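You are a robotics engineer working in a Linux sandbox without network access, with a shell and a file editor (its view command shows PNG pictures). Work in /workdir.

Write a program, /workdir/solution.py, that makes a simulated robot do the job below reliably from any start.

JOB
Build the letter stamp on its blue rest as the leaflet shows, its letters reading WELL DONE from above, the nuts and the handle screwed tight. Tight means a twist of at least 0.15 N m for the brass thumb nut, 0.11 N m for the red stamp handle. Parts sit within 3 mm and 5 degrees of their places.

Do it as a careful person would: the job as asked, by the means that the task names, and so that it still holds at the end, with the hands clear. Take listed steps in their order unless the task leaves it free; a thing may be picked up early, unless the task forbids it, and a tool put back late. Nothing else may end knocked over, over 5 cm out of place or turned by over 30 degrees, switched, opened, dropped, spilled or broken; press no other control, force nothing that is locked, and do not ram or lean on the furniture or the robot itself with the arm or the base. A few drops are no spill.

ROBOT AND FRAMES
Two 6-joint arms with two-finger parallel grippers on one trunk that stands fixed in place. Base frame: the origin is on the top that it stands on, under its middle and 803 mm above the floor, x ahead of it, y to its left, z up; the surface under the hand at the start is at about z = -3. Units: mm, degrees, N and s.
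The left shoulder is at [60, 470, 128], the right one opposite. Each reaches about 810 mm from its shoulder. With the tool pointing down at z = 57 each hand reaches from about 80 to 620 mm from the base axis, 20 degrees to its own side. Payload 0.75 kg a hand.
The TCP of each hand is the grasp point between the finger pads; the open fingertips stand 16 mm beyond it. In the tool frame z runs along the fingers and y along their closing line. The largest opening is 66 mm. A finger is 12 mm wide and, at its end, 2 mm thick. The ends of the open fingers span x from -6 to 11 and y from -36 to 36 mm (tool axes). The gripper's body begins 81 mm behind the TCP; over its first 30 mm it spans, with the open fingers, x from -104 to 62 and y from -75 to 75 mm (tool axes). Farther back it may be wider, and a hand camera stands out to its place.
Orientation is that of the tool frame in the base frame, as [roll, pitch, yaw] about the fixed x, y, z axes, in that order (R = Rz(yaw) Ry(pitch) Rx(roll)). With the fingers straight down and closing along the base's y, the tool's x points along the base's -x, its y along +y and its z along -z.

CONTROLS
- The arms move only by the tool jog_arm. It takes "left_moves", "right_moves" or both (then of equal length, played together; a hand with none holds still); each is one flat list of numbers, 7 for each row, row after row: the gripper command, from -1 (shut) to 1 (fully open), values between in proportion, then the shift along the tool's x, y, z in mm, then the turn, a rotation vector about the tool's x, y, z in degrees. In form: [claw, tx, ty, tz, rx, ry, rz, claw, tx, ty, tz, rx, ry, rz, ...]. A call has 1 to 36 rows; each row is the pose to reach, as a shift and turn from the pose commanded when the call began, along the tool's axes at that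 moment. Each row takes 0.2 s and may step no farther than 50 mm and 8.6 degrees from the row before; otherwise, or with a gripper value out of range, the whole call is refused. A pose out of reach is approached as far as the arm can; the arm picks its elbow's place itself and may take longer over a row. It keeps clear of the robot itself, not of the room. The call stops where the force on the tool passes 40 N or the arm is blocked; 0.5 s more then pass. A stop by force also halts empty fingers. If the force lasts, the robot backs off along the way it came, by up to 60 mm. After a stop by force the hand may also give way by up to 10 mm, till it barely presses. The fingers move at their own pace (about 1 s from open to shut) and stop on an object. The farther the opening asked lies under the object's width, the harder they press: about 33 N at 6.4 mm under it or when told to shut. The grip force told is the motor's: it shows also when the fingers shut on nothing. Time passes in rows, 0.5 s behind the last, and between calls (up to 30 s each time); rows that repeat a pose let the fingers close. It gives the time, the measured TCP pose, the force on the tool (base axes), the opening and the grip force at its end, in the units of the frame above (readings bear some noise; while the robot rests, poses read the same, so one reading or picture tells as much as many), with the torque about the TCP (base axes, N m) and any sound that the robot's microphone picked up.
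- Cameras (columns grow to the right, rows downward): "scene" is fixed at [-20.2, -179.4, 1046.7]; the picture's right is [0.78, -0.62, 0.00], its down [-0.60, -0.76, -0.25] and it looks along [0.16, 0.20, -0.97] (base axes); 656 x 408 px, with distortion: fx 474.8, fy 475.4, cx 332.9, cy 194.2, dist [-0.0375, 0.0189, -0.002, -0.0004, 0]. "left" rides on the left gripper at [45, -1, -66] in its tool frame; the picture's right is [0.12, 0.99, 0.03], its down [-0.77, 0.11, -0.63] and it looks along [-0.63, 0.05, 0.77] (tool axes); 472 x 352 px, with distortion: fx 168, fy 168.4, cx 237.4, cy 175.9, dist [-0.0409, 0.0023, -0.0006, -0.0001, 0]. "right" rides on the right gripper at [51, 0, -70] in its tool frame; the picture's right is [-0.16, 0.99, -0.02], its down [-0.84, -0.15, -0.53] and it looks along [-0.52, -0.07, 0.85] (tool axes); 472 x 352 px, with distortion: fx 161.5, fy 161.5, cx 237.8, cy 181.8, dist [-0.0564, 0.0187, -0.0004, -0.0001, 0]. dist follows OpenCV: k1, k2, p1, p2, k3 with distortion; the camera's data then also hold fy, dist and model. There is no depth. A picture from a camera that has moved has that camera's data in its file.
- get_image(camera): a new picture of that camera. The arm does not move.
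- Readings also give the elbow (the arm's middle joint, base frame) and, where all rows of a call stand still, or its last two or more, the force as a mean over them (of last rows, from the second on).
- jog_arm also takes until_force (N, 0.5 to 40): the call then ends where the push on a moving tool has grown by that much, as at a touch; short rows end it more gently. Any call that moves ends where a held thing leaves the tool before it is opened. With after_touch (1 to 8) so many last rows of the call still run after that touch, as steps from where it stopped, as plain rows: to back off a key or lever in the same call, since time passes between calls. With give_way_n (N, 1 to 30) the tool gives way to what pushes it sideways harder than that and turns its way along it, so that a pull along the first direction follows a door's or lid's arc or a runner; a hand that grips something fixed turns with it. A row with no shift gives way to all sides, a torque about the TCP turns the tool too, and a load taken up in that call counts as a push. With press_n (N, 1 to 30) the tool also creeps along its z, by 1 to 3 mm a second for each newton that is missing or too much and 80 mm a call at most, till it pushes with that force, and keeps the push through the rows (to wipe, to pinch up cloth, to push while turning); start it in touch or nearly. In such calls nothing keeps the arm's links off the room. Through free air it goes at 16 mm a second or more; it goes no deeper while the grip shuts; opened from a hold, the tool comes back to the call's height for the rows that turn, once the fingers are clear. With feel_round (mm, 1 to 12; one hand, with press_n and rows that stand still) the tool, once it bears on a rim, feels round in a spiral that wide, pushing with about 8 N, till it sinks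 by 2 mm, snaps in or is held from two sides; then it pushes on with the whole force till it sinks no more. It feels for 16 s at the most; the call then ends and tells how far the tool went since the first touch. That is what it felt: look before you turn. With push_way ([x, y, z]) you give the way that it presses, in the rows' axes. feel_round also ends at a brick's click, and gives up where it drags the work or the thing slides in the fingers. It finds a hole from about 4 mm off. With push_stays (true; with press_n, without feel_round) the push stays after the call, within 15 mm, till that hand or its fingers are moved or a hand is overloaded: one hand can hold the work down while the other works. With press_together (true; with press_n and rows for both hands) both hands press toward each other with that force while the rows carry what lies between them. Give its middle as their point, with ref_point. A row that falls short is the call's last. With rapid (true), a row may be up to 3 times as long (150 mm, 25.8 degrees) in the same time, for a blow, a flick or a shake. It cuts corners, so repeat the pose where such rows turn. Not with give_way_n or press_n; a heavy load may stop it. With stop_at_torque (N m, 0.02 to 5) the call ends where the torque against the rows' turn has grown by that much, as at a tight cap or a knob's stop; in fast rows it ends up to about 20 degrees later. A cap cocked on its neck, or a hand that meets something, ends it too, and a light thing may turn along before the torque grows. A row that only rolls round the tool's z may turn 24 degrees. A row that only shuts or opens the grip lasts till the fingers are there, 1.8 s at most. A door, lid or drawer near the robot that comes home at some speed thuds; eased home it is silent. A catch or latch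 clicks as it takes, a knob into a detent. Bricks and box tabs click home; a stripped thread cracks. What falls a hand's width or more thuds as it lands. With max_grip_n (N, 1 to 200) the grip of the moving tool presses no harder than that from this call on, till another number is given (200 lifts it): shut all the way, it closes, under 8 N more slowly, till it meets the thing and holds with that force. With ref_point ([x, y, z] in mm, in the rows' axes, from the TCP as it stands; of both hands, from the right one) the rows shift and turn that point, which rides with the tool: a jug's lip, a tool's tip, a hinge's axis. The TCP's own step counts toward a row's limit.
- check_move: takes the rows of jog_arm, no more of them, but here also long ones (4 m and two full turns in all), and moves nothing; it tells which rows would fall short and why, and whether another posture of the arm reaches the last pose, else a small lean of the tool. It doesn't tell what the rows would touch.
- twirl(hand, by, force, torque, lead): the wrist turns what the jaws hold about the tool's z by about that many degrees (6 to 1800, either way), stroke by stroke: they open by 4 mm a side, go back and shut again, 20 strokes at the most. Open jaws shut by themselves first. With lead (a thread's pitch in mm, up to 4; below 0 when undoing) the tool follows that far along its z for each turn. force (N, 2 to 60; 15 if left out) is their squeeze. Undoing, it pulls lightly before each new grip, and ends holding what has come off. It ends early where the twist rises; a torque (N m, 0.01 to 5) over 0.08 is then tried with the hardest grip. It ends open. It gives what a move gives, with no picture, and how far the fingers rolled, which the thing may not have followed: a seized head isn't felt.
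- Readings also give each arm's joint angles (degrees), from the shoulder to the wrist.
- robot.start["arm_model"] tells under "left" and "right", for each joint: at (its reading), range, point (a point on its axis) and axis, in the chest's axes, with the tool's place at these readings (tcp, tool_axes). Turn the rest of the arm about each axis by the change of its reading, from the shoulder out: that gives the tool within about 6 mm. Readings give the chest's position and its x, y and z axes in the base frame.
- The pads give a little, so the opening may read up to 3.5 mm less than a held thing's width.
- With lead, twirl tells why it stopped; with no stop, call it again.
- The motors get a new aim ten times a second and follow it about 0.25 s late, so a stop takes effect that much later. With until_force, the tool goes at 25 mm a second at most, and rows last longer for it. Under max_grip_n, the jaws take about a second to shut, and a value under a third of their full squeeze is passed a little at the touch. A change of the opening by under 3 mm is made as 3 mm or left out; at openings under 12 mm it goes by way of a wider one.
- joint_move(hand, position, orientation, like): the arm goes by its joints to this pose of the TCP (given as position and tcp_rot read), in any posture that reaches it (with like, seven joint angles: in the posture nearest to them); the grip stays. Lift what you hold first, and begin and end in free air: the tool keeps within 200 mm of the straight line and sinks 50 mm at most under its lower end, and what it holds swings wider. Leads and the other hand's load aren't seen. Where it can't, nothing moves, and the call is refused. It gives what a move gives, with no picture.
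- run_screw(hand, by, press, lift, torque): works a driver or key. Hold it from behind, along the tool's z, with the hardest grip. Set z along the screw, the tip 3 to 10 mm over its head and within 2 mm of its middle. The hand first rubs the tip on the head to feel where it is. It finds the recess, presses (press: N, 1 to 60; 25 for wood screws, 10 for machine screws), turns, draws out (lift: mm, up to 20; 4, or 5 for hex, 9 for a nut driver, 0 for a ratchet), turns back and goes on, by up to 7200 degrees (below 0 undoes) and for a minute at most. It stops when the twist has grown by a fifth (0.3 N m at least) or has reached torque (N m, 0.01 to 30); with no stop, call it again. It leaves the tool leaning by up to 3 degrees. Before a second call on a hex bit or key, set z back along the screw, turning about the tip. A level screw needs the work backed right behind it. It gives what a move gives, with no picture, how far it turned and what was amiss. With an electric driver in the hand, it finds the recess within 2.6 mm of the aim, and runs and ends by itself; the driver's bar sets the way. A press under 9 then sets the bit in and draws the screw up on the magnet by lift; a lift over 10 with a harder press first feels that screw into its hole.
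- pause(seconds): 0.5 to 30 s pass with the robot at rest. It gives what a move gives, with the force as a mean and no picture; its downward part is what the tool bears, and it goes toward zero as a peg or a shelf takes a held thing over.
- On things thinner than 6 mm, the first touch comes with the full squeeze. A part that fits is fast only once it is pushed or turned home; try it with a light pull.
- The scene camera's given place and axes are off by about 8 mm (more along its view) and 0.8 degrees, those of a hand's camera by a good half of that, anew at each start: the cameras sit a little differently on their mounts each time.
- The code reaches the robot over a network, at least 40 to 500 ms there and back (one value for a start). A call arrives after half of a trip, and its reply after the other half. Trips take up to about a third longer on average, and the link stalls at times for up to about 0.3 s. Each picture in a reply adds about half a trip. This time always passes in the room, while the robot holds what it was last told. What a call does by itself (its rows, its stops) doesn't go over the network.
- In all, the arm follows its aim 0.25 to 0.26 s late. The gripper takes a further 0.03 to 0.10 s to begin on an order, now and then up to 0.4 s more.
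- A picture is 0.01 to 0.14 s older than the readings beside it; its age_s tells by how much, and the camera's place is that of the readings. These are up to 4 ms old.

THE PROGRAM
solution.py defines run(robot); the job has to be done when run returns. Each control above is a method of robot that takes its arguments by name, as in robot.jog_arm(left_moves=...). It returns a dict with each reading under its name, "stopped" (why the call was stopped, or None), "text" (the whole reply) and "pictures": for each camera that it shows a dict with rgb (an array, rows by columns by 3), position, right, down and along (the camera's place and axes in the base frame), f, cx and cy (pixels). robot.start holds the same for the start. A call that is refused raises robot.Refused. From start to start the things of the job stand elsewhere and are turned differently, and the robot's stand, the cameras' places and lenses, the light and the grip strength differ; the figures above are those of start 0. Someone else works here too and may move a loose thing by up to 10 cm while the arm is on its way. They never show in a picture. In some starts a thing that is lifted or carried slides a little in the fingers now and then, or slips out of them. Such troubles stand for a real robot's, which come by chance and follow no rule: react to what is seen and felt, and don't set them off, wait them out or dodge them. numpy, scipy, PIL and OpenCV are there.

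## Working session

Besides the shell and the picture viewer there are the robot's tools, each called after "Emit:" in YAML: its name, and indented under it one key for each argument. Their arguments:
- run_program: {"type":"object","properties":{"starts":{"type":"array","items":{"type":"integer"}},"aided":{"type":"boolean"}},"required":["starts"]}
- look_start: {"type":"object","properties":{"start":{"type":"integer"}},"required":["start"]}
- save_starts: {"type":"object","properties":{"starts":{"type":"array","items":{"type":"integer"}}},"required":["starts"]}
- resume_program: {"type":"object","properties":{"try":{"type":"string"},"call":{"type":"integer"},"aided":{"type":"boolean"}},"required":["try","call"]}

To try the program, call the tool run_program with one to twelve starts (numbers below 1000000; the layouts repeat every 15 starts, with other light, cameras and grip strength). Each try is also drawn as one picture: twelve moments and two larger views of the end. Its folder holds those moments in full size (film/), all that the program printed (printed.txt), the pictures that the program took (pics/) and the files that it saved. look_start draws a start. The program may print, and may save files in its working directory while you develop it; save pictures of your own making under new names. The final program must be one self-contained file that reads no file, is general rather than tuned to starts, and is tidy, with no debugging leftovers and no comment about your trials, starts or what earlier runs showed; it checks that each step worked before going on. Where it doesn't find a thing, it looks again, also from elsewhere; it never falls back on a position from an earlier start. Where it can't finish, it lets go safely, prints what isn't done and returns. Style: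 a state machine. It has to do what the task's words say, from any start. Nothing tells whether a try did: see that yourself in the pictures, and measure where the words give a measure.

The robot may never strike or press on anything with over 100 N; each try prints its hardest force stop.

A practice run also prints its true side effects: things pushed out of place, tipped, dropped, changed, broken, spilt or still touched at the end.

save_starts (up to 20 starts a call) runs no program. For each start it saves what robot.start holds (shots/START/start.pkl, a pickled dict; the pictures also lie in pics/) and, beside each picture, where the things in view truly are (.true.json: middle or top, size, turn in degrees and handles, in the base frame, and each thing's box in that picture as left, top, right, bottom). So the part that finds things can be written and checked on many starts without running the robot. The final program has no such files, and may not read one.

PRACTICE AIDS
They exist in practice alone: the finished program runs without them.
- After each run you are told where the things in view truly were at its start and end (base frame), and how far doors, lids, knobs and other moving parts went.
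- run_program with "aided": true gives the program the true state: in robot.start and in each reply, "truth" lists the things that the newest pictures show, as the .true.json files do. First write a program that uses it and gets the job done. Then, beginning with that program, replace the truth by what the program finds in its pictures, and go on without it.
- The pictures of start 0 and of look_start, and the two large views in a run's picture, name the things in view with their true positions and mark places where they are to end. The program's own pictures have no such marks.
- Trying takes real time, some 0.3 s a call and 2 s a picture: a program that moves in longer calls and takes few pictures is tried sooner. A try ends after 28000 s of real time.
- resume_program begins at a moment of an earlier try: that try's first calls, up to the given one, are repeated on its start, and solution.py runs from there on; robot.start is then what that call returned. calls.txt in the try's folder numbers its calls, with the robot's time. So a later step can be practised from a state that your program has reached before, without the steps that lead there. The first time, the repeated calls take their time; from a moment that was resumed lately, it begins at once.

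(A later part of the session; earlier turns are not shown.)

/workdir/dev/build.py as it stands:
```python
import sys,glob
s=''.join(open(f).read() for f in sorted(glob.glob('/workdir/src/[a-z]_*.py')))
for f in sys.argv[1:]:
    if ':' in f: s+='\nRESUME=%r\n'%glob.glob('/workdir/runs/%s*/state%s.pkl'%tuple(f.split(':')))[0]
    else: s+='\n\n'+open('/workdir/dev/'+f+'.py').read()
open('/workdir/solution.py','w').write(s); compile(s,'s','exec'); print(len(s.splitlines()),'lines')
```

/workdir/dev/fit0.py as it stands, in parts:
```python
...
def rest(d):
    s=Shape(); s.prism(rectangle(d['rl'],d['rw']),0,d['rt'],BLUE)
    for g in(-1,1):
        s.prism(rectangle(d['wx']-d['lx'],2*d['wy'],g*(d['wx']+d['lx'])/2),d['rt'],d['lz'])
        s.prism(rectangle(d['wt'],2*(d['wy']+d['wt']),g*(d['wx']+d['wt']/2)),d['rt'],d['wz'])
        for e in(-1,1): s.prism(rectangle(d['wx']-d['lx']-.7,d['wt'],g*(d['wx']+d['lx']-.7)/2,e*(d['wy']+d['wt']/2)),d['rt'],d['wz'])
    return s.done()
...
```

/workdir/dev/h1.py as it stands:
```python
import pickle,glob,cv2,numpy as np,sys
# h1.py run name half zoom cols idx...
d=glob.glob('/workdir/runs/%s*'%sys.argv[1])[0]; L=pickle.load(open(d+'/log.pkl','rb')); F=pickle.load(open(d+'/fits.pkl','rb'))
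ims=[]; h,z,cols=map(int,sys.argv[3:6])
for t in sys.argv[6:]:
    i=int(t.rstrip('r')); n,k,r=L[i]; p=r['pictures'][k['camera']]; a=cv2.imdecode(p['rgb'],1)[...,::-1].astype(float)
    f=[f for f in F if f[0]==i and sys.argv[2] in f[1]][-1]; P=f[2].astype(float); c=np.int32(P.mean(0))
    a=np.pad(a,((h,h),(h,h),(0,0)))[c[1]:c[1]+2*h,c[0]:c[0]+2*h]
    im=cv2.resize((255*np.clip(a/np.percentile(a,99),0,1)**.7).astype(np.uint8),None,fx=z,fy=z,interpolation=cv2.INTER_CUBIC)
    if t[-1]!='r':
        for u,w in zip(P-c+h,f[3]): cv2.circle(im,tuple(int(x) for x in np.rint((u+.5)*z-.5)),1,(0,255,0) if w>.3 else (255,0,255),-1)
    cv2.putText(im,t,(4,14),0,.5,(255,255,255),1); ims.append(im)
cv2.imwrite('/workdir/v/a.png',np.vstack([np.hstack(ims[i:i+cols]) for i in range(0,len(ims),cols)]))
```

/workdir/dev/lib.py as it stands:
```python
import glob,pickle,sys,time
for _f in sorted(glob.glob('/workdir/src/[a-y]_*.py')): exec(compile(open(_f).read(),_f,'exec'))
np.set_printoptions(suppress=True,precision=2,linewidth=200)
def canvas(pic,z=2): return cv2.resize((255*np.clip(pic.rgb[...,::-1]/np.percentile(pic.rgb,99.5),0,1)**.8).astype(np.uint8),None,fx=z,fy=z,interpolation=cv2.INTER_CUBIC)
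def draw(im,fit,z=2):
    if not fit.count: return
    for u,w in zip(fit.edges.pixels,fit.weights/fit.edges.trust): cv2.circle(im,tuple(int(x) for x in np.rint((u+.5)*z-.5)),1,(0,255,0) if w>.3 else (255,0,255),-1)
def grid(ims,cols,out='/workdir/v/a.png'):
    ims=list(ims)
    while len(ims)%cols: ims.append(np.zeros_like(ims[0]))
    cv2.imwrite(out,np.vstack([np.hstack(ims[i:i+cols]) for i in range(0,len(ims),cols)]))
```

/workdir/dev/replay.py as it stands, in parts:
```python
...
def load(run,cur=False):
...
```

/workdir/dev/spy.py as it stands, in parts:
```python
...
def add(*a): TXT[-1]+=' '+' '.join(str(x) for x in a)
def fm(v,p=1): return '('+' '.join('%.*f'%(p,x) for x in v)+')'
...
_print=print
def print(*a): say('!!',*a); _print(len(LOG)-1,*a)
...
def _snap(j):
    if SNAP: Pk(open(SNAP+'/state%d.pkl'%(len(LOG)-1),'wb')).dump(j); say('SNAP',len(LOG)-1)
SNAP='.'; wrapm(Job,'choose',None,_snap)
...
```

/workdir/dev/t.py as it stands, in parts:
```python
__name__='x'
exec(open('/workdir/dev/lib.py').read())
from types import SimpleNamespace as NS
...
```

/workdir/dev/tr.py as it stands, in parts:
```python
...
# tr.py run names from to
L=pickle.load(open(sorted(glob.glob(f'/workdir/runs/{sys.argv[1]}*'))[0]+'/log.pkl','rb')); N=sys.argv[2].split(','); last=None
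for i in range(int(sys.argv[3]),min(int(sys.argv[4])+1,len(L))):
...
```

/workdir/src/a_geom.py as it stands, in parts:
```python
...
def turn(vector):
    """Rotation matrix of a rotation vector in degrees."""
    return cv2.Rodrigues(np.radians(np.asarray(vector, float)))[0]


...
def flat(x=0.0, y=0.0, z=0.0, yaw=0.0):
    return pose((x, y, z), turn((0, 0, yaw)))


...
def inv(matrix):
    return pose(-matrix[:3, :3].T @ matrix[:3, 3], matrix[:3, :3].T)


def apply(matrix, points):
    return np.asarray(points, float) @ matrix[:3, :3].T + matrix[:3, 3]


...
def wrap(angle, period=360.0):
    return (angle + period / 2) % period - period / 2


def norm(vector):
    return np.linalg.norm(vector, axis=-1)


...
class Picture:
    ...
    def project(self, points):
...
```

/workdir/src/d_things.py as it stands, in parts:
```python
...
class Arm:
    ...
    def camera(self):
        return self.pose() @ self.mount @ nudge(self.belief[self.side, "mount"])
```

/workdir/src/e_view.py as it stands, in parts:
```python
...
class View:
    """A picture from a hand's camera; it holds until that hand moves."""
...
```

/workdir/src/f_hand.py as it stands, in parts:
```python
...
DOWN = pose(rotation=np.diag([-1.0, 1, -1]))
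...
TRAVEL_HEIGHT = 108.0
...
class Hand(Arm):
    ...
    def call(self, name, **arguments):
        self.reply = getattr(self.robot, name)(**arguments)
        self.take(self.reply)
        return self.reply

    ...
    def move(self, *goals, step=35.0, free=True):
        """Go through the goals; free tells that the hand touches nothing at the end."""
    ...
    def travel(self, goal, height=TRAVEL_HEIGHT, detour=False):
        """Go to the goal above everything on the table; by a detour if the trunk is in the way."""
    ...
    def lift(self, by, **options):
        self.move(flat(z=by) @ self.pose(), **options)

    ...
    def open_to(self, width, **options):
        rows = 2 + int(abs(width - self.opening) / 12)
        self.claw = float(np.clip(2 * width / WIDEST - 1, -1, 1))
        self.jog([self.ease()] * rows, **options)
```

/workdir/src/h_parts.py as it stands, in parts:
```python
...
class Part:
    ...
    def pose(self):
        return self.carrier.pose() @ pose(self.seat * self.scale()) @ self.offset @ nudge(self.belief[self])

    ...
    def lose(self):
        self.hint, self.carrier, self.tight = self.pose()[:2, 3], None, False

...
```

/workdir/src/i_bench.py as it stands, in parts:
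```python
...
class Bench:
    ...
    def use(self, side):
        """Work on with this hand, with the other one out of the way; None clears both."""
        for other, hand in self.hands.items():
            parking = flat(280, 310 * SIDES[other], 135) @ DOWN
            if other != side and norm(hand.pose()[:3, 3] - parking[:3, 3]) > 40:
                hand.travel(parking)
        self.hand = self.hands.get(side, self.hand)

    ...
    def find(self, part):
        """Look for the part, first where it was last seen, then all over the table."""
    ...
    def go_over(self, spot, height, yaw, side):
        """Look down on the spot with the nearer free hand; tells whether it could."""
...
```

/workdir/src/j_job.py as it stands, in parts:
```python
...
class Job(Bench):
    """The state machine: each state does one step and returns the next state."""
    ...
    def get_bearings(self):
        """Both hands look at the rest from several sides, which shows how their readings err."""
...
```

View /workdir/v/b.png

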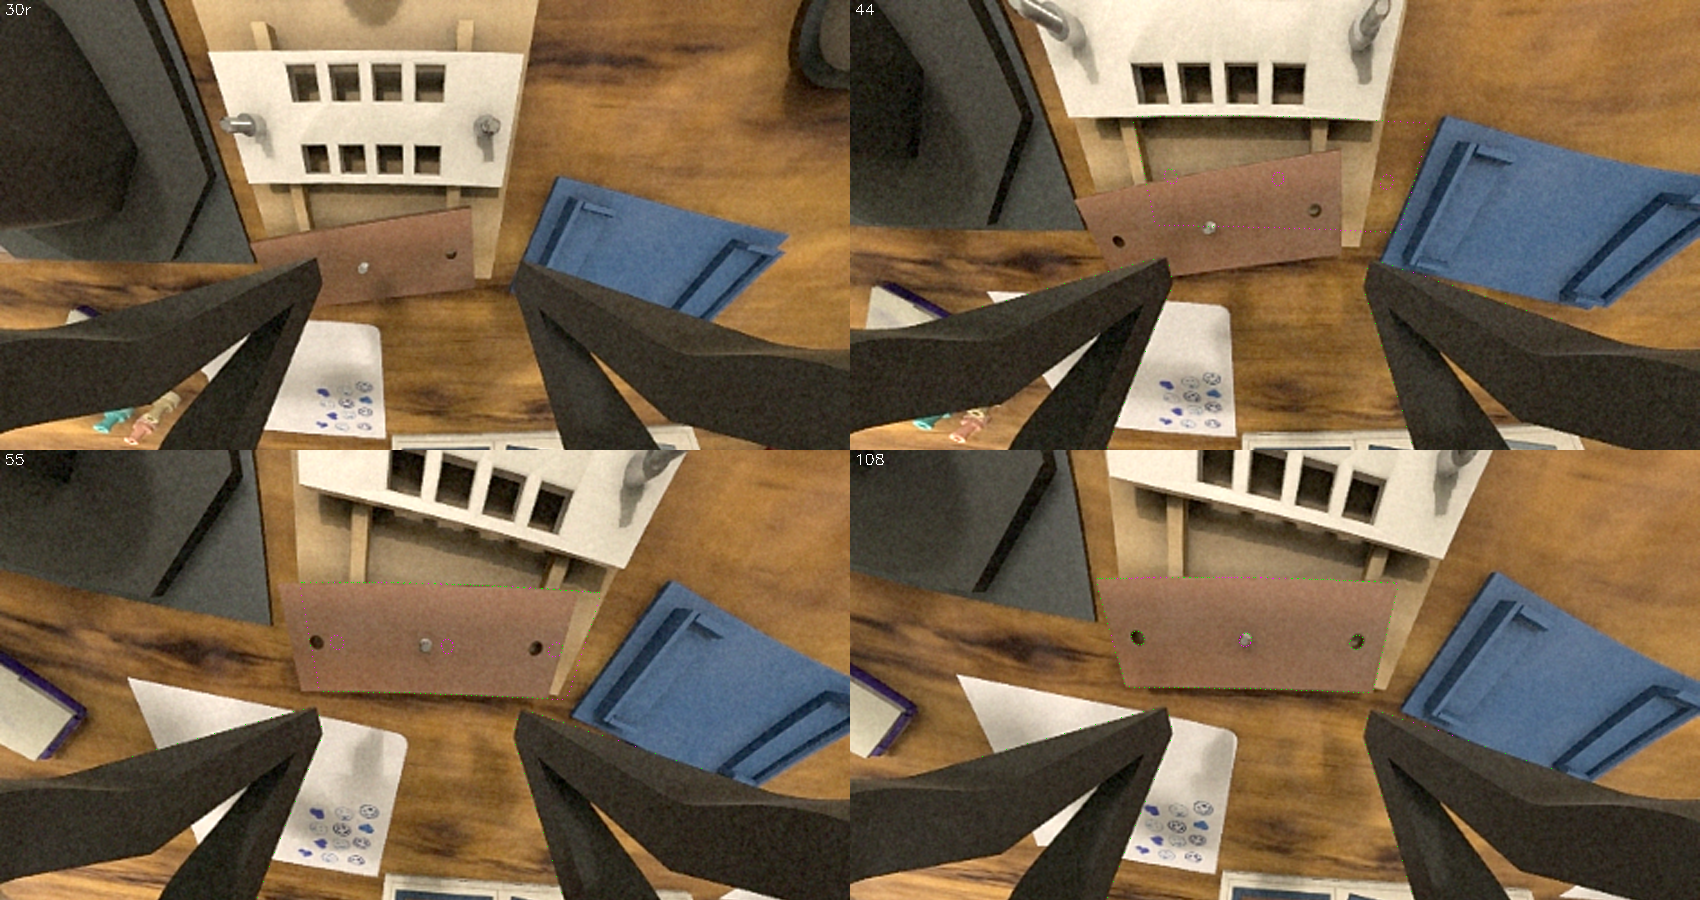

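```bash
cd /workdir && grep -B3 "FOUND nut (4.8" runs/024_start22/say.txt | cut -c1-200; n=$(grep -B1 "FOUND nut (4.8" runs/024_start22/say.txt | head -1 | awk '{print $2}'); python dev/h1.py 024_start22 nut 30 5 5 ${n}r 458r 472r 474r 476r $n 458 472 474 476; python - <<'E'
import glob,json,numpy as np,collections
R=collections.defaultdict(list)
for d in sorted(glob.glob('/workdir/shots/*')):
    T={}
    for f in glob.glob(d+'/**/*.true.json',recursive=True):
        j=json.load(open(f)); j=j if isinstance(j,list) else j.get('things',j)
        for t in j:
            if 'foot_top_z' in t: T[t['name']]=t
    if 'blue stamp rest' not in T: continue
    z=T['blue stamp rest']['foot_top_z'][0]
    for n,t in T.items(): R[n].append(t['foot_top_z'][0]-z)
for n in R: print(n,len(R[n]),np.mean(R[n]).round(1),min(R[n]),max(R[n]))
E
```

```text
 look 124 | guess 0.42@6,-188 0.30@63,-340 0.30@75,-339
  go 125 r (12 -176 95) err (-1.3 -0.1 -0.2) 0.1 F (1 -2 -1) j7 40
 look 126 | guess 0.49@6,-186 0.16@-18,-182 0.15@0,-166 nu:49/0.69/2.8
FOUND nut (4.8 -189.9 15.2) 7 tilt 0
blue stamp rest 20 0.0 0.0 0.0
white letter frame 20 17.2 16.0 18.0
red letter block 20 8.8 8.0 9.0
yellow letter block 20 8.8 8.0 9.0
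green letter block 20 8.8 8.0 9.0
blue letter block 20 8.8 8.0 9.0
orange letter block 20 8.8 8.0 9.0
purple letter block 20 8.8 8.0 9.0
brown back plate 20 17.2 16.0 18.0
brass thumb nut 20 7.8 7.0 8.0
red stamp handle 20 7.8 7.0 8.0
letter stamp leaflet 9 0.0 0.0 0.0
desk lamp 1 0.0 0.0 0.0
cream stamp 8 3.1 3.0 4.0
cream stamp cap 7 0.0 0.0 0.0
pink letter block 2 9.0 9.0 9.0
letter board 1 0.0 0.0 0.0
red ink pad 1 0.0 0.0 0.0
pink stamp 1 3.0 3.0 3.0
```

View /workdir/v/a.png

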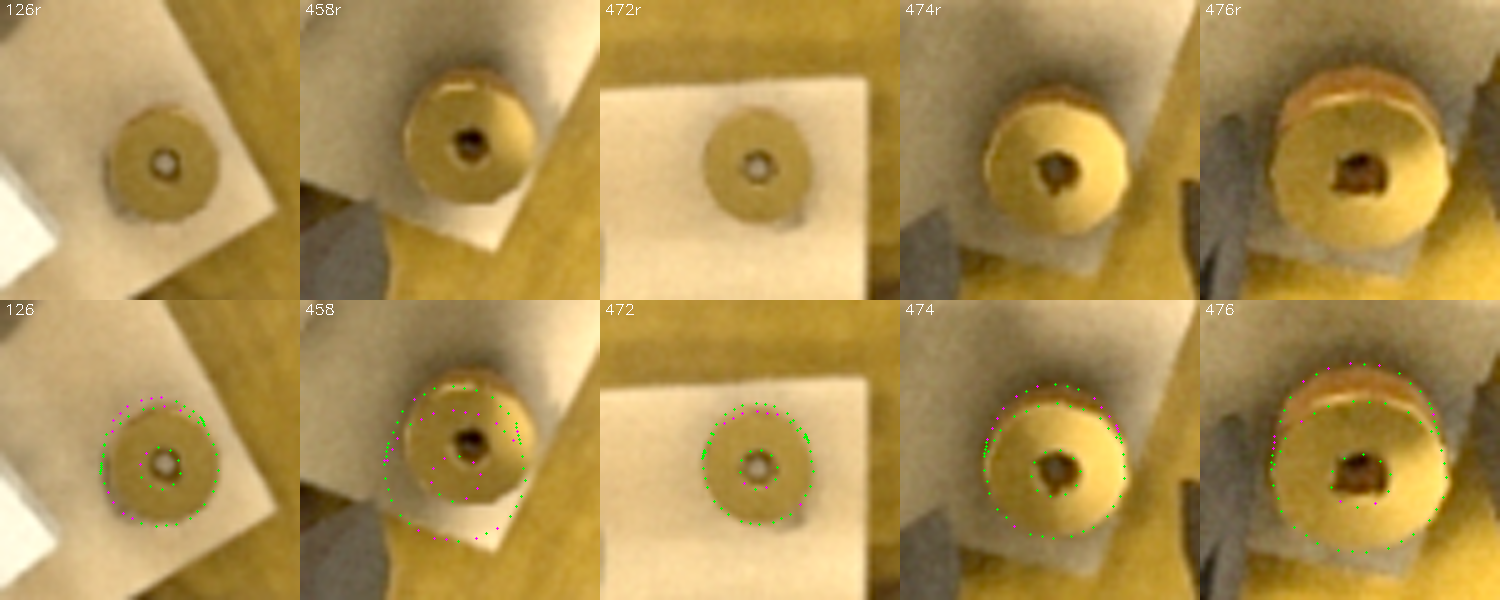

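```bash
cd /workdir && cat src/a_geom.py | sed -n 1,210p; ls runs/024_start22 runs/024_start22/film | head -50
```

```text
import itertools

import cv2
import numpy as np
from scipy import ndimage, optimize
from scipy.spatial import ConvexHull
from scipy.spatial.transform import Rotation


# ---------------------------------------------------------------- geometry

def turn(vector):
    """Rotation matrix of a rotation vector in degrees."""
    return cv2.Rodrigues(np.radians(np.asarray(vector, float)))[0]


def turn_of(matrix):
    axis = np.array([matrix[2, 1] - matrix[1, 2], matrix[0, 2] - matrix[2, 0], matrix[1, 0] - matrix[0, 1]])
    angle = np.arctan2(norm(axis), np.trace(matrix[:3, :3]) - 1)
    if angle > 3:
        return Rotation.from_matrix(matrix[:3, :3]).as_rotvec(degrees=True)
    return unit(axis) * np.degrees(angle)


def pose(place=(0, 0, 0), rotation=None):
    matrix = np.eye(4)
    matrix[:3, 3] = place
    if rotation is not None:
        matrix[:3, :3] = rotation
    return matrix


def flat(x=0.0, y=0.0, z=0.0, yaw=0.0):
    return pose((x, y, z), turn((0, 0, yaw)))


def nudge(six):
    """The pose for a shift (mm) and a rotation vector (degrees)."""
    return pose(six[:3], turn(six[3:6]))


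def six_of(matrix):
    return np.r_[matrix[:3, 3], turn_of(matrix)]


def inv(matrix):
    return pose(-matrix[:3, :3].T @ matrix[:3, 3], matrix[:3, :3].T)


def apply(matrix, points):
    return np.asarray(points, float) @ matrix[:3, :3].T + matrix[:3, 3]


def yaw_of(matrix):
    return np.degrees(np.arctan2(matrix[1, 0], matrix[0, 0]))


def tilt_of(matrix):
    return np.degrees(np.arccos(np.clip(matrix[2, 2], -1, 1)))


def wrap(angle, period=360.0):
    return (angle + period / 2) % period - period / 2


def norm(vector):
    return np.linalg.norm(vector, axis=-1)


def unit(vector):
    return vector / np.maximum(norm(vector), 1e-9)[..., None]


class Picture:
    """One camera image with its lens; points are given in the camera's axes."""

    def __init__(self, data):
        self.rgb = np.asarray(data["rgb"], np.float32)
        self.height, self.width = self.rgb.shape[:2]
        self.focal = np.array([data["f"], data.get("fy", data["f"])], float)
        self.centre = np.array([data["cx"], data["cy"]], float)
        self.dist = np.array(data.get("dist", np.zeros(5)), float)
        axes = np.array([data["right"], data["down"], data["along"]], float).T
        self.told = pose(data["position"], Rotation.from_matrix(axes).as_matrix())
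        smooth = cv2.blur(self.rgb, (3, 1))
        self.faint = 1.0 + 1.5 * np.median(norm(smooth[1:] - smooth[:-1]))

    def project(self, points):
        depth = np.maximum(points[..., 2], 1.0)
        x, y = points[..., 0] / depth, points[..., 1] / depth
        k1, k2, p1, p2, k3 = self.dist
        r2 = np.minimum(x * x + y * y, 4.5)
        gain = 1 + r2 * (k1 + r2 * (k2 + r2 * k3))
        u = x * gain + 2 * p1 * x * y + p2 * (r2 + 2 * x * x)
        v = y * gain + p1 * (r2 + 2 * y * y) + 2 * p2 * x * y
        return np.stack([u, v], -1) * self.focal + self.centre

    def rays(self, pixels):
        lens = np.array([[self.focal[0], 0, self.centre[0]], [0, self.focal[1], self.centre[1]], [0, 0, 1]])
        stop = (cv2.TERM_CRITERIA_COUNT, 30, 0)
        pixels = np.asarray(pixels, float).reshape(-1, 1, 2)
        flat_rays = cv2.undistortPointsIter(pixels, lens, self.dist, None, None, stop)[:, 0]
        return np.c_[flat_rays, np.ones(len(flat_rays))]

    def inside(self, pixels, margin=2):
        return ((pixels >= margin) & (pixels <= np.array([self.width, self.height]) - 1 - margin)).all(-1)

    def sample(self, pixels, image=None):
        """Values of the image at a two-dimensional array of pixels."""
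        image = self.rgb if image is None else image
        spots = np.clip(pixels, -5, 2000).astype(np.float32)
        return cv2.remap(image, spots, None, cv2.INTER_CUBIC, borderMode=cv2.BORDER_REPLICATE)


# ------------------------------------------------------------------ shapes

ANY = (0.0, 0.0, 0.0)


def rectangle(length, width, x=0.0, y=0.0):
    return np.array([[1, -1], [1, 1], [-1, 1], [-1, -1]]) * [length / 2, width / 2] + [x, y]


def polygon(diameter, x=0.0, y=0.0, sides=16):
    angles = np.arange(sides) * 2 * np.pi / sides
    return np.c_[np.cos(angles), np.sin(angles)] * diameter / 2 / np.cos(np.pi / sides) + [x, y]


class Shape:
    """Points along a rigid thing's edges, and the convex solids that can hide them.

    An edge point has a direction, the normals of its two faces, and a tint: the mix of
    colours that falls off across its outline (ANY where that is not known). Marks are
    the edges of holes and letters. The level is the height of the edges that show best.
    """

    def __init__(self, spacing, level):
        self.spacing, self.middle, self.radius = spacing, np.array([0.0, 0, level]), 0.0
        self.rows, self.solids = [], []

    def edge(self, start, end, face, other, tint, outline_only=False, mark=False):
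        count = max(1, int(norm(end - start) / self.spacing + 0.37))
        for share in (np.arange(count) + 0.8) / (count + 0.6):
            self.rows.append(np.r_[start + share * (end - start), unit(end - start), face, other, tint, outline_only, mark])

    def prism(self, corners, low, high, tint=ANY, foot=True, creases=True, edges=True):
        up = np.array([0.0, 0, 1])
        sides = np.roll(corners, -1, 0) - corners
        normals = unit(np.c_[sides[:, 1], -sides[:, 0], np.zeros(len(sides))])
        for i, (a, b) in enumerate(zip(corners, np.roll(corners, -1, 0)) if edges else ()):
            self.edge(np.r_[a, high], np.r_[b, high], up, normals[i], tint, not creases)
            self.edge(np.r_[a, low], np.r_[a, high], normals[i - 1], normals[i], tint, not creases or len(corners) > 4)
            if foot:
                self.edge(np.r_[a, low], np.r_[b, low], normals[i], -up, tint, not creases)
        limits = np.r_[(normals[:, :2] * corners).sum(1), high, -low]
        self.solids.append((np.vstack([normals, up, -up]), limits))

    def hole(self, corners, high, tint=ANY):
        for a, b in zip(corners, np.roll(corners, -1, 0)):
            wall = unit(np.array([a[1] - b[1], b[0] - a[0], 0]))
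            self.edge(np.r_[b, high], np.r_[a, high], np.array([0.0, 0, 1]), wall, tint, mark=True)

    def lump(self, corners):
        planes = np.unique(ConvexHull(corners).equations.round(4), axis=0)
        self.solids.append((planes[:, :3], -planes[:, 3]))

    def lathe(self, profile, tint, sides=24):
        """A convex turned solid, given by its diameter at several heights."""
        rings = np.array([np.insert(polygon(width, sides=sides), 2, height, axis=1) for height, width in profile])
        onward, up = np.roll(rings, -1, 1), np.tile([0.0, 0, 1], (1, sides, 1))
        faces = np.vstack([-up, unit(np.cross((onward - rings)[:-1], np.diff(rings, axis=0))), up])
        for i, j in np.ndindex(len(rings), sides):
            self.edge(rings[i, j], onward[i, j], faces[i + 1, j], faces[i, j], tint, True)
            if i:
                self.edge(rings[i - 1, j], rings[i, j], faces[i, j - 1], faces[i, j], tint, True)
        self.lump(rings.reshape(-1, 3))

    def done(self):
        self.rows = np.array(self.rows)
        self.radius = norm(self.rows[:, :3]).max()
        return self

    def seen_from(self, eye):
        """Edge points, their directions and tints, and which of them face the eye.

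        Each direction is signed so that the thing lies to its left, seen from the eye.
        """
        points, along, face, other, tint = (self.rows[:, i:i + 3] for i in range(0, 15, 3))
        sight = eye - points
        first, second = (sight * face).sum(1) > 0, (sight * other).sum(1) > 0
        facing = np.where(self.rows[:, 15] > 0, first ^ second, first | second)
        along = along * np.where(first, 1, -1)[:, None]
        plain = first & second & ((face[:, 2] < 0.9) | (tint.sum(1) < 0.9))
        return points, along, tint * ~plain[:, None], facing

    def gap(self, points):
        """About how far the nearest of the points lies outside the solids."""
        return min((points @ normals.T - limits).max(1).min() for normals, limits in self.solids)

    def hides(self, eye, points, grown=-0.1):
        """Which of the points lie behind this shape, grown by so much, seen from the eye."""
        sight = eye - points
        hidden = np.zeros(len(points), bool)
        for normals, limits in self.solids:
            speed = sight @ normals.T + 1e-9
            reach = (limits + grown - points @ normals.T) / speed
            enter = np.where(speed < 0, reach, 0).max(1)
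            leave = np.where(speed > 0, reach, 1).min(1)
            hidden |= np.maximum(enter, 0) < leave
        return hidden
runs/024_start22:
calls.txt
film
film.png
fits.pkl
log.pkl
pics
printed.txt
say.txt
solution.py
state149.pkl
state173.pkl
state195.pkl
state219.pkl
state244.pkl
state269.pkl
state27.pkl
state292.pkl
state318.pkl
state346.pkl
state367.pkl
state455.pkl
state464.pkl
state468.pkl
state595.pkl
state654.pkl

runs/024_start22/film:
00_0s.png
01_47s.png
02_92s.png
03_142s.png
04_203s.png
05_288s.png
06_455s.png
07_642s.png
08_844s.png
09_995s.png
10_1162s.png
11_1330s.png
```

View /workdir/runs/024_start22/film.png

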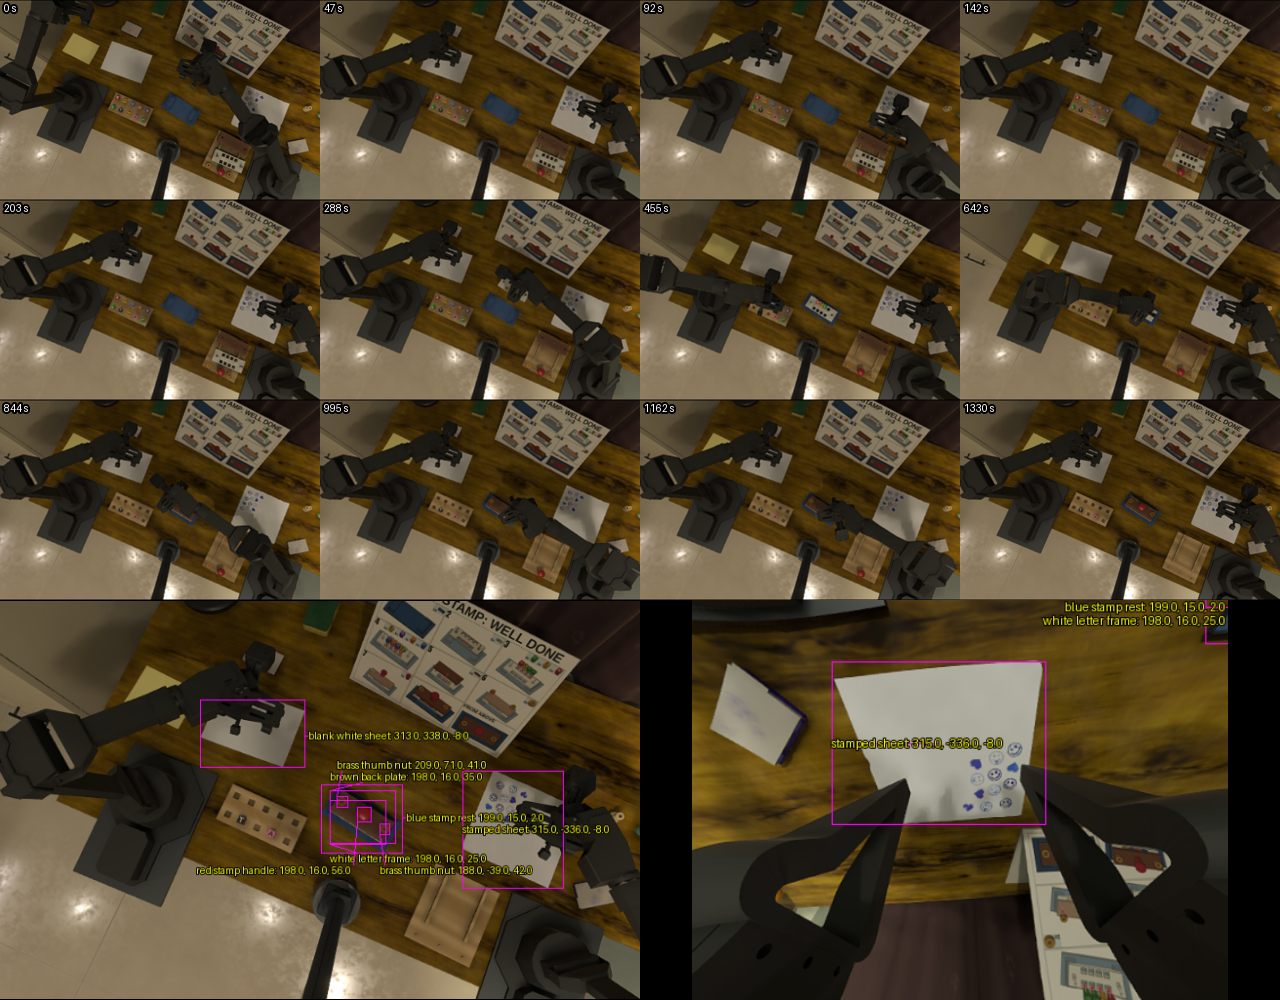

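```bash
cd /workdir && cat > dev/x8.py <<'E'
DROPS=True
def begin(spy):
    j=J[0]=Job(spy); j.get_bearings(); rng=np.random.default_rng(int(abs(spy.start['left_position'][0]*1000)))
    REC=[]; T0=[t for t in spy.start['truth'] if 'yaw' in t]
    def rec(tag,spot): _snap(j); REC.append((len(LOG)-1,tag,spot)); pickle.dump(REC,open('rec.pkl','wb'))
    NAMES={'frame':'letter frame','plate':'back plate','nut':'thumb nut','handle':'stamp handle','letter W':'red letter','letter E':'yellow letter','letter L':'green letter','letter D':'blue letter','letter O':'orange letter','letter N':'purple letter'}
    def where(part,T): return [t for t in T if NAMES[part.name] in t['name'] and 'yaw' in t]
    for spot in ((185,-230),(15,-230),(100,-230)):
        if j.go_over(spot,130,0,'right'): rec('far right',spot)
    T=list(TRUTH[0])
    for part in (j.plate,j.frame,j.nuts[0],j.handle):
        for t in where(part,T):
            s=np.add(t['centre'][:2],rng.uniform(-1,1,2)*(12 if part.large else 3))
            if j.go_over(s,115 if part.large else 95,wrap(t['yaw']+90+rng.uniform(-6,6),180) if part.large else 0,'right'): rec(part.name,s)
    if j.go_over((100,230),130,0,'left'): rec('far left',(100,230))
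    if not DROPS: return
    def till(state,stop):
        while state.__name__ not in stop: state=state()
    j.part=j.frame; j.find(j.frame); till(j.grasp,('choose',))
    for part in [j.blocks[k] for k in rng.permutation([0,4,5,6])[:3]]+[j.nuts[0],j.handle]:
        try:
            j.part=part; j.find(part); till(j.grasp,('carry',)); h=j.hand
            h.lift(25,step=12); share=rng.choice([-1,0,rng.uniform(.2,1),rng.uniform(.8,1)])
            if share>=0:
                g=h.pose(); g[:2,3]+=share*(j.rest.pose()[:2,3]-g[:2,3]); g[2,3]=TRAVEL_HEIGHT; h.travel(g)
            at=h.pose()[:3,3]; h.open_to(45); part.lose(); h.call('pause',seconds=2)
            if j.go_over(at[:2],130,0,part.side): rec('dropfar '+part.name,at[:2])
            ts=sorted(where(part,TRUTH[0]),key=lambda t:-min(norm(np.subtract(t['centre'],u['centre'])) for u in where(part,T0+T)))
            _print(part.name,fm(at,0),'->',[(t['centre'],t['yaw'],t['tilt'],t['foot_top_z']) for t in ts[:1]])
            if ts:
                s=np.add(ts[0]['centre'][:2],rng.uniform(-3,3,2))
                if j.go_over(s,95,0,part.side): rec('drop '+part.name,s)
        except Trouble as e: _print('trouble',part.name,e); part.carrier=None; j.hand.open_to(45)
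E
python dev/build.py spy x8
```

```text
1682 lines
```

Emit:
run_program:
  starts: [23,24,25,26]
  aided: true

```text
start 23: the program ran to its end; ended at 354 s after 171 calls; force stops 0; side effects: none; picture: runs/025_start23/film.png
truly, at the start (base frame, mm): blue stamp rest middle [190.0, 16.0, 4.0], turned -70.0 degrees; white letter frame middle [69.0, -238.0, 28.0], turned 105.0 degrees; red letter block middle [16.0, 183.0, 14.0], turned 85.0 degrees; yellow letter block middle [75.0, 327.0, 14.0], turned -6.0 degrees; green letter block middle [72.0, 290.0, 14.0], turned 177.0 degrees; green letter block middle [62.0, 179.0, 14.0], turned -10.0 degrees; blue letter block middle [69.0, 253.0, 14.0], turned 85.0 degrees; orange letter block middle [65.0, 216.0, 14.0], turned -179.0 degrees; purple letter block middle [29.0, 331.0, 14.0], turned -2.0 degrees; yellow letter block middle [23.0, 257.0, 14.0], turned -9.0 degrees; brown back plate middle [141.0, -213.0, 18.0], turned 107.0 degrees; brass thumb nut middle [-3.0, -200.0, 7.0], turned 52.0 degrees; brass thumb nut middle [36.0, -317.0, 7.0], turned -167.0 degrees; red stamp handle middle [12.0, -254.0, 21.0], turned -16.0 degrees; letter stamp leaflet middle [501.0, -6.0, 124.0], turned -88.0 degrees; desk lamp middle [471.0, 595.0, 221.0], turned -89.0 degrees
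truly, at the end (base frame, mm): blue stamp rest middle [190.0, 16.0, 4.0], turned -70.0 degrees; white letter frame middle [190.0, 16.0, 27.0], turned 109.0 degrees; red letter block middle [21.0, 181.0, 15.0], turned 85.0 degrees; yellow letter block middle [75.0, 326.0, 14.0], turned -6.0 degrees; green letter block middle [72.0, 289.0, 14.0], turned 177.0 degrees; green letter block middle [63.0, 178.0, 14.0], turned -10.0 degrees; blue letter block middle [69.0, 256.0, 15.0], turned 175.0 degrees; orange letter block middle [177.0, 29.0, 30.0], turned -170.0 degrees; purple letter block middle [29.0, 330.0, 14.0], turned -1.0 degrees; yellow letter block middle [23.0, 256.0, 14.0], turned -9.0 degrees; brown back plate middle [141.0, -213.0, 18.0], turned 107.0 degrees; brass thumb nut middle [-3.0, -201.0, 7.0], turned 41.0 degrees; brass thumb nut middle [36.0, -317.0, 7.0], turned -167.0 degrees; red stamp handle middle [12.0, -254.0, 21.0], turned -16.0 degrees; stamp parts board middle [83.0, -234.0, 2.0], turned -75.0 degrees; blank white sheet middle [285.0, 341.0, -6.0], its own corners [[204.0, 440.0, -4.0], [219.0, 231.0, -3.0], [366.0, 242.0, -6.0], [351.0, 451.0, -6.0]], 100% lying open
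truly, parts that move: red ink pad lid turns from 0 (shut) to 178 (open) degrees: -0 at the start, -0 to -0 on the way, -0 at the end
letter D (68 254 108) -> [([68.0, 257.0, 15.0], 176.0, 44, [1.0, 30.0])]
letter O (179 31 109) -> [([177.0, 29.0, 30.0], -170.0, 0, [18.0, 42.0])]
letter W (15 185 58) -> [([21.0, 181.0, 15.0], 85.0, 44, [1.0, 30.0])]
nut (-9 -198 109) -> [([-3.0, -201.0, 7.0], 41.0, 0, [1.0, 13.0])]
handle (7 -251 64) -> [([12.0, -254.0, 21.0], -16.0, 0, [1.0, 42.0])]
calls 172 pics 66 (274 31) real 321 cpu 16

start 24: the program ran to its end; ended at 388 s after 169 calls; force stops 0; side effects: none; picture: runs/025_start24/film.png
truly, at the start (base frame, mm): blue stamp rest middle [170.0, -49.0, 10.0], turned -92.0 degrees; white letter frame middle [82.0, -245.0, 35.0], turned 80.0 degrees; red letter block middle [161.0, 95.0, 20.0], turned 178.0 degrees; yellow letter block middle [111.0, 248.0, 20.0], turned 91.0 degrees; green letter block middle [159.0, 248.0, 20.0], turned 91.0 degrees; green letter block middle [160.0, 171.0, 20.0], turned -94.0 degrees; blue letter block middle [112.0, 171.0, 20.0], turned 84.0 degrees; orange letter block middle [160.0, 210.0, 20.0], turned -175.0 degrees; purple letter block middle [113.0, 94.0, 20.0], turned 91.0 degrees; yellow letter block middle [160.0, 133.0, 20.0], turned 6.0 degrees; brown back plate middle [168.0, -261.0, 25.0], turned 78.0 degrees; brass thumb nut middle [20.0, -173.0, 13.0], turned 138.0 degrees; brass thumb nut middle [-4.0, -286.0, 13.0], turned -5.0 degrees; red stamp handle middle [8.0, -229.0, 28.0], turned -96.0 degrees; letter stamp leaflet middle [542.0, 33.0, 122.0], turned -97.0 degrees; blank white sheet middle [306.0, 307.0, -1.0], its own corners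 [[230.0, 411.0, 2.0], [234.0, 201.0, 3.0], [382.0, 203.0, -1.0], [378.0, 413.0, -1.0]], 100% lying open
truly, at the end (base frame, mm): blue stamp rest middle [170.0, -49.0, 10.0], turned -92.0 degrees; white letter frame middle [171.0, -48.0, 33.0], turned 89.0 degrees; red letter block middle [170.0, -28.0, 37.0], turned 178.0 degrees; yellow letter block middle [111.0, 248.0, 20.0], turned 91.0 degrees; green letter block middle [159.0, 249.0, 20.0], turned 91.0 degrees; green letter block middle [160.0, 172.0, 20.0], turned -94.0 degrees; blue letter block middle [112.0, 171.0, 20.0], turned 84.0 degrees; orange letter block middle [167.0, -46.0, 37.0], turned -176.0 degrees; purple letter block middle [117.0, 94.0, 22.0], turned 91.0 degrees; yellow letter block middle [161.0, 133.0, 20.0], turned 6.0 degrees; brown back plate middle [168.0, -261.0, 25.0], turned 78.0 degrees; brass thumb nut middle [20.0, -173.0, 13.0], turned 138.0 degrees; brass thumb nut middle [43.0, -222.0, 13.0], turned -6.0 degrees; red stamp handle middle [120.0, -78.0, 16.0], turned -93.0 degrees; blank white sheet middle [306.0, 307.0, -1.0], its own corners [[230.0, 411.0, 2.0], [234.0, 201.0, 3.0], [382.0, 203.0, -1.0], [378.0, 413.0, -1.0]], 100% lying open; stamp parts board middle [83.0, -246.0, 8.0], turned -102.0 degrees
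truly, parts that move: red ink pad lid turns from 0 (shut) to 178 (open) degrees: -0 at the start, -0 to -0 on the way, -0 at the end
letter N (107 97 107) -> [([117.0, 94.0, 22.0], 91.0, 44, [7.0, 37.0])]
letter W (161 -28 107) -> [([170.0, -28.0, 37.0], 178.0, 0, [24.0, 49.0])]
letter O (163 -47 108) -> [([167.0, -46.0, 37.0], -176.0, 0, [24.0, 49.0])]
nut (35 -220 108) -> [([43.0, -222.0, 13.0], -6.0, 0, [7.0, 19.0])]
handle (134 -82 108) -> [([120.0, -78.0, 16.0], -93.0, 97, [-5.0, 36.0])]
calls 170 pics 64 (287 41) real 341 cpu 13

start 25: the program ran to its end; ended at 354 s after 170 calls; force stops 0; side effects: none; picture: runs/025_start25/film.png
truly, at the start (base frame, mm): blue stamp rest middle [144.0, -52.0, 2.0], turned -93.0 degrees; white letter frame middle [67.0, -244.0, 27.0], turned 89.0 degrees; red letter block middle [123.0, 171.0, 12.0], turned 9.0 degrees; yellow letter block middle [61.0, 279.0, 12.0], turned 1.0 degrees; green letter block middle [127.0, 133.0, 12.0], turned 97.0 degrees; green letter block middle [118.0, 209.0, 12.0], turned -170.0 degrees; blue letter block middle [113.0, 247.0, 12.0], turned 97.0 degrees; orange letter block middle [80.0, 127.0, 12.0], turned 97.0 degrees; purple letter block middle [108.0, 285.0, 12.0], turned 5.0 degrees; yellow letter block middle [70.0, 203.0, 12.0], turned 12.0 degrees; brown back plate middle [169.0, -259.0, 16.0], turned 101.0 degrees; brass thumb nut middle [11.0, -186.0, 5.0], turned -157.0 degrees; brass thumb nut middle [-1.0, -313.0, 5.0], turned 23.0 degrees; red stamp handle middle [-3.0, -255.0, 20.0], turned 167.0 degrees; cream stamp middle [403.0, -577.0, 10.0], turned 79.0 degrees; cream stamp cap middle [403.0, -577.0, -4.0], turned 79.0 degrees
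truly, at the end (base frame, mm): 
truly, parts that move: red ink pad lid turns from 0 (shut) to 178 (open) degrees: -0 at the start, -0 to -0 on the way, -0 at the end
letter W (138 -41 107) -> [([141.0, -41.0, 28.0], 8.0, 0, [16.0, 41.0])]
letter N (137 -38 107) -> [([159.0, -23.0, 24.0], 68.0, 111, [8.0, 40.0])]
letter O (73 129 57) -> [([80.0, 128.0, 12.0], 97.0, 0, [0.0, 25.0])]
nut (6 -186 43) -> [([12.0, -186.0, 5.0], -151.0, 0, [-1.0, 11.0])]
handle (132 -56 107) -> []
calls 171 pics 65 (274 32) real 322 cpu 15

start 26: the program ran to its end; ended at 384 s after 165 calls; force stops 0; side effects: none; picture: runs/025_start26/film.png
truly, at the start (base frame, mm): blue stamp rest middle [161.0, -4.0, 5.0], turned -84.0 degrees; white letter frame middle [85.0, -243.0, 30.0], turned 79.0 degrees; red letter block middle [80.0, 196.0, 15.0], turned -105.0 degrees; yellow letter block middle [92.0, 270.0, 15.0], turned -15.0 degrees; green letter block middle [27.0, 166.0, 15.0], turned 74.0 degrees; green letter block middle [52.0, 315.0, 15.0], turned -7.0 degrees; blue letter block middle [99.0, 307.0, 15.0], turned -106.0 degrees; orange letter block middle [40.0, 241.0, 15.0], turned -5.0 degrees; purple letter block middle [73.0, 159.0, 15.0], turned -7.0 degrees; yellow letter block middle [86.0, 233.0, 15.0], turned 80.0 degrees; brown back plate middle [173.0, -262.0, 19.0], turned 83.0 degrees; brass thumb nut middle [37.0, -176.0, 8.0], turned 41.0 degrees; brass thumb nut middle [26.0, -275.0, 8.0], turned -29.0 degrees; red stamp handle middle [26.0, -232.0, 23.0], turned 6.0 degrees; cream stamp middle [453.0, -513.0, 14.0], turned 99.0 degrees; cream stamp cap middle [453.0, -513.0, 0.0], turned 99.0 degrees
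truly, at the end (base frame, mm): blue stamp rest middle [161.0, -4.0, 5.0], turned -84.0 degrees; white letter frame middle [162.0, -3.0, 28.0], turned 96.0 degrees; red letter block middle [-36.0, 82.0, 3.0], turned -34.0 degrees; yellow letter block middle [93.0, 269.0, 15.0], turned -15.0 degrees; green letter block middle [28.0, 165.0, 15.0], turned 76.0 degrees; green letter block middle [52.0, 315.0, 15.0], turned -7.0 degrees; blue letter block middle [99.0, 306.0, 15.0], turned -105.0 degrees; orange letter block middle [176.0, -11.0, 27.0], turned 111.0 degrees; purple letter block middle [74.0, 158.0, 15.0], turned -9.0 degrees; yellow letter block middle [86.0, 232.0, 15.0], turned 81.0 degrees; brown back plate middle [173.0, -262.0, 19.0], turned 83.0 degrees; brass thumb nut middle [37.0, -176.0, 8.0], turned 41.0 degrees; brass thumb nut middle [151.0, -15.0, 24.0], turned -5.0 degrees; red stamp handle middle [104.0, -50.0, 8.0], turned 76.0 degrees; blank white sheet middle [299.0, 353.0, -5.0], its own corners [[217.0, 451.0, -3.0], [234.0, 242.0, -2.0], [381.0, 254.0, -5.0], [365.0, 463.0, -5.0]], 100% lying open; stamp parts board middle [100.0, -246.0, 3.0], turned -101.0 degrees
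truly, parts that move: violet ink pad lid turns from 0 (shut) to 178 (open) degrees: -0 at the start, -0 to -0 on the way, -0 at the end; red ink pad lid turns from 0 (shut) to 178 (open) degrees: -0 at the start, -0 to -0 on the way, -0 at the end
letter W (165 -4 107) -> [([-36.0, 82.0, 3.0], -34.0, 90, [-6.0, 11.0])]
letter O (160 2 107) -> [([175.0, -11.0, 27.0], 111.0, 111, [12.0, 43.0])]
letter N (75 158 108) -> [([74.0, 158.0, 15.0], -9.0, 0, [3.0, 27.0])]
nut (158 -18 106) -> [([151.0, -15.0, 24.0], -5.0, 21, [14.0, 34.0])]
handle (139 -47 108) -> [([104.0, -50.0, 8.0], 76.0, 79, [-16.0, 33.0])]
calls 166 pics 61 (285 39) real 337 cpu 13
```

```bash
cd /workdir && cat > dev/rec.py <<'E'
exec(open('/workdir/dev/lib.py').read())
def load_job(f):
    class Un(pickle.Unpickler):
        def persistent_load(s,n): return None if n in('robot','none') else globals()[n]
    return Un(open(f,'rb')).load()
def records(pat,tags):
    for d in sorted(sum((glob.glob(f'/workdir/runs/{p}*') for p in pat.split(',')),[])):
        L=pickle.load(open(d+'/log.pkl','rb'))
        for i,tag,spot in pickle.load(open(d+'/rec.pkl','rb')):
            if any(tag.startswith(t) for t in tags):
                j=load_job(d+'/state%d.pkl'%i); n,k,r=L[i]; p=r['pictures'][k['camera']]
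                j.view=View(j.hand,dict(p,rgb=cv2.imdecode(p['rgb'],1)),j.parts)
                yield d[-2:],i,tag,np.array(spot,float),j,[t for t in r['truth'] if 'yaw' in t]
NAMES={'rest':'stamp rest','frame':'letter frame','plate':'back plate','nut':'thumb nut','handle':'stamp handle','letter W':'red letter','letter E':'yellow letter','letter L':'green letter','letter D':'blue letter','letter O':'orange letter','letter N':'purple letter'}
def where(name,T): return [t for t in T if NAMES[name] in t['name']]
def crop(j,p,h=40,z=3,fits=(),text=''):
    pic=j.view.picture; c=np.clip(np.int32(pic.project(apply(inv(j.view.camera()),p))),0,(471,351))
    a=np.pad(pic.rgb[...,::-1],((h,h),(h,h),(0,0)))[c[1]:c[1]+2*h,c[0]:c[0]+2*h]
    im=cv2.resize((255*np.clip(a/np.percentile(a,99),0,1)**.7).astype(np.uint8),None,fx=z,fy=z,interpolation=cv2.INTER_CUBIC)
    for f in fits:
        if f and f.count:
            for u,w in zip(f.edges.pixels-c+h,f.weights/f.edges.trust): cv2.circle(im,tuple(int(x) for x in np.rint((u+.5)*z-.5)),1,(0,255,0) if w>.3 else (255,0,255),-1)
    cv2.putText(im,text,(3,12),0,.42,(0,0,0),3); cv2.putText(im,text,(3,12),0,.42,(255,255,255),1); return im
E
cat > dev/v1.py <<'E'
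exec(open('/workdir/dev/rec.py').read())
ims=[]
for s,i,tag,spot,j,T in records('025',['drop ']):
    t=min(where(tag[5:],T),key=lambda t:norm(t['centre'][:2]-spot)); ims.append(crop(j,t['centre'],text='%s %d %s %d'%(s,i,tag[5:],t['tilt'])))
grid(ims,7)
E
OMP_NUM_THREADS=1 python dev/v1.py; python - <<'E'
import pickle
L=pickle.load(open('/workdir/runs/025_start23/log.pkl','rb'))
print(L[0][2]['arm_model']['left']['range'])
E
```

```text
[[-175.0, 175.0], [-104.0, 70.0], [0.0, 0.0], [2.0, 178.0], [-175.0, 175.0], [-105.0, 126.0], [-175.0, 175.0]]
```

View /workdir/v/a.png

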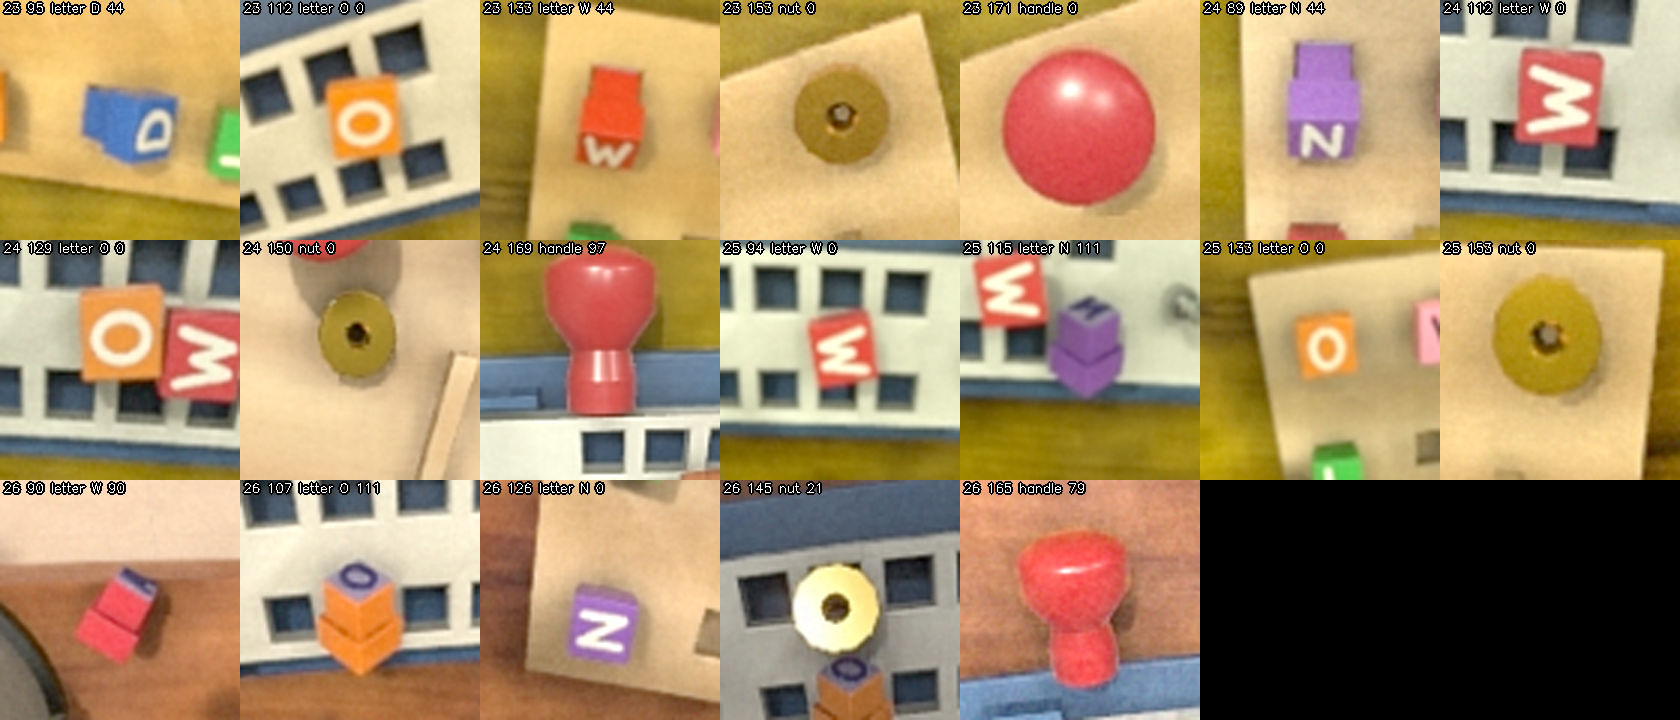

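```bash
cd /workdir && cat > dev/x9.py <<'E'
def begin(spy):
    j=J[0]=Job(spy); j.use('left'); h=j.hand
    g=flat(200,0,330,0)@pose(rotation=turn((-88,0,0)))@DOWN
    h.move(flat(200,100,330)@DOWN); h.move(g); spy.get_image(camera='scene')
    r=j.hands['right']; r.move(flat(200,-250,250)@DOWN)
    h.move(flat(200,0,130,0)@pose(rotation=turn((-70,0,0)))@DOWN)
    r.move(flat(200,-10,270)@DOWN); spy.get_image(camera='right')
E
python dev/build.py spy x9
```

```text
1656 lines
```

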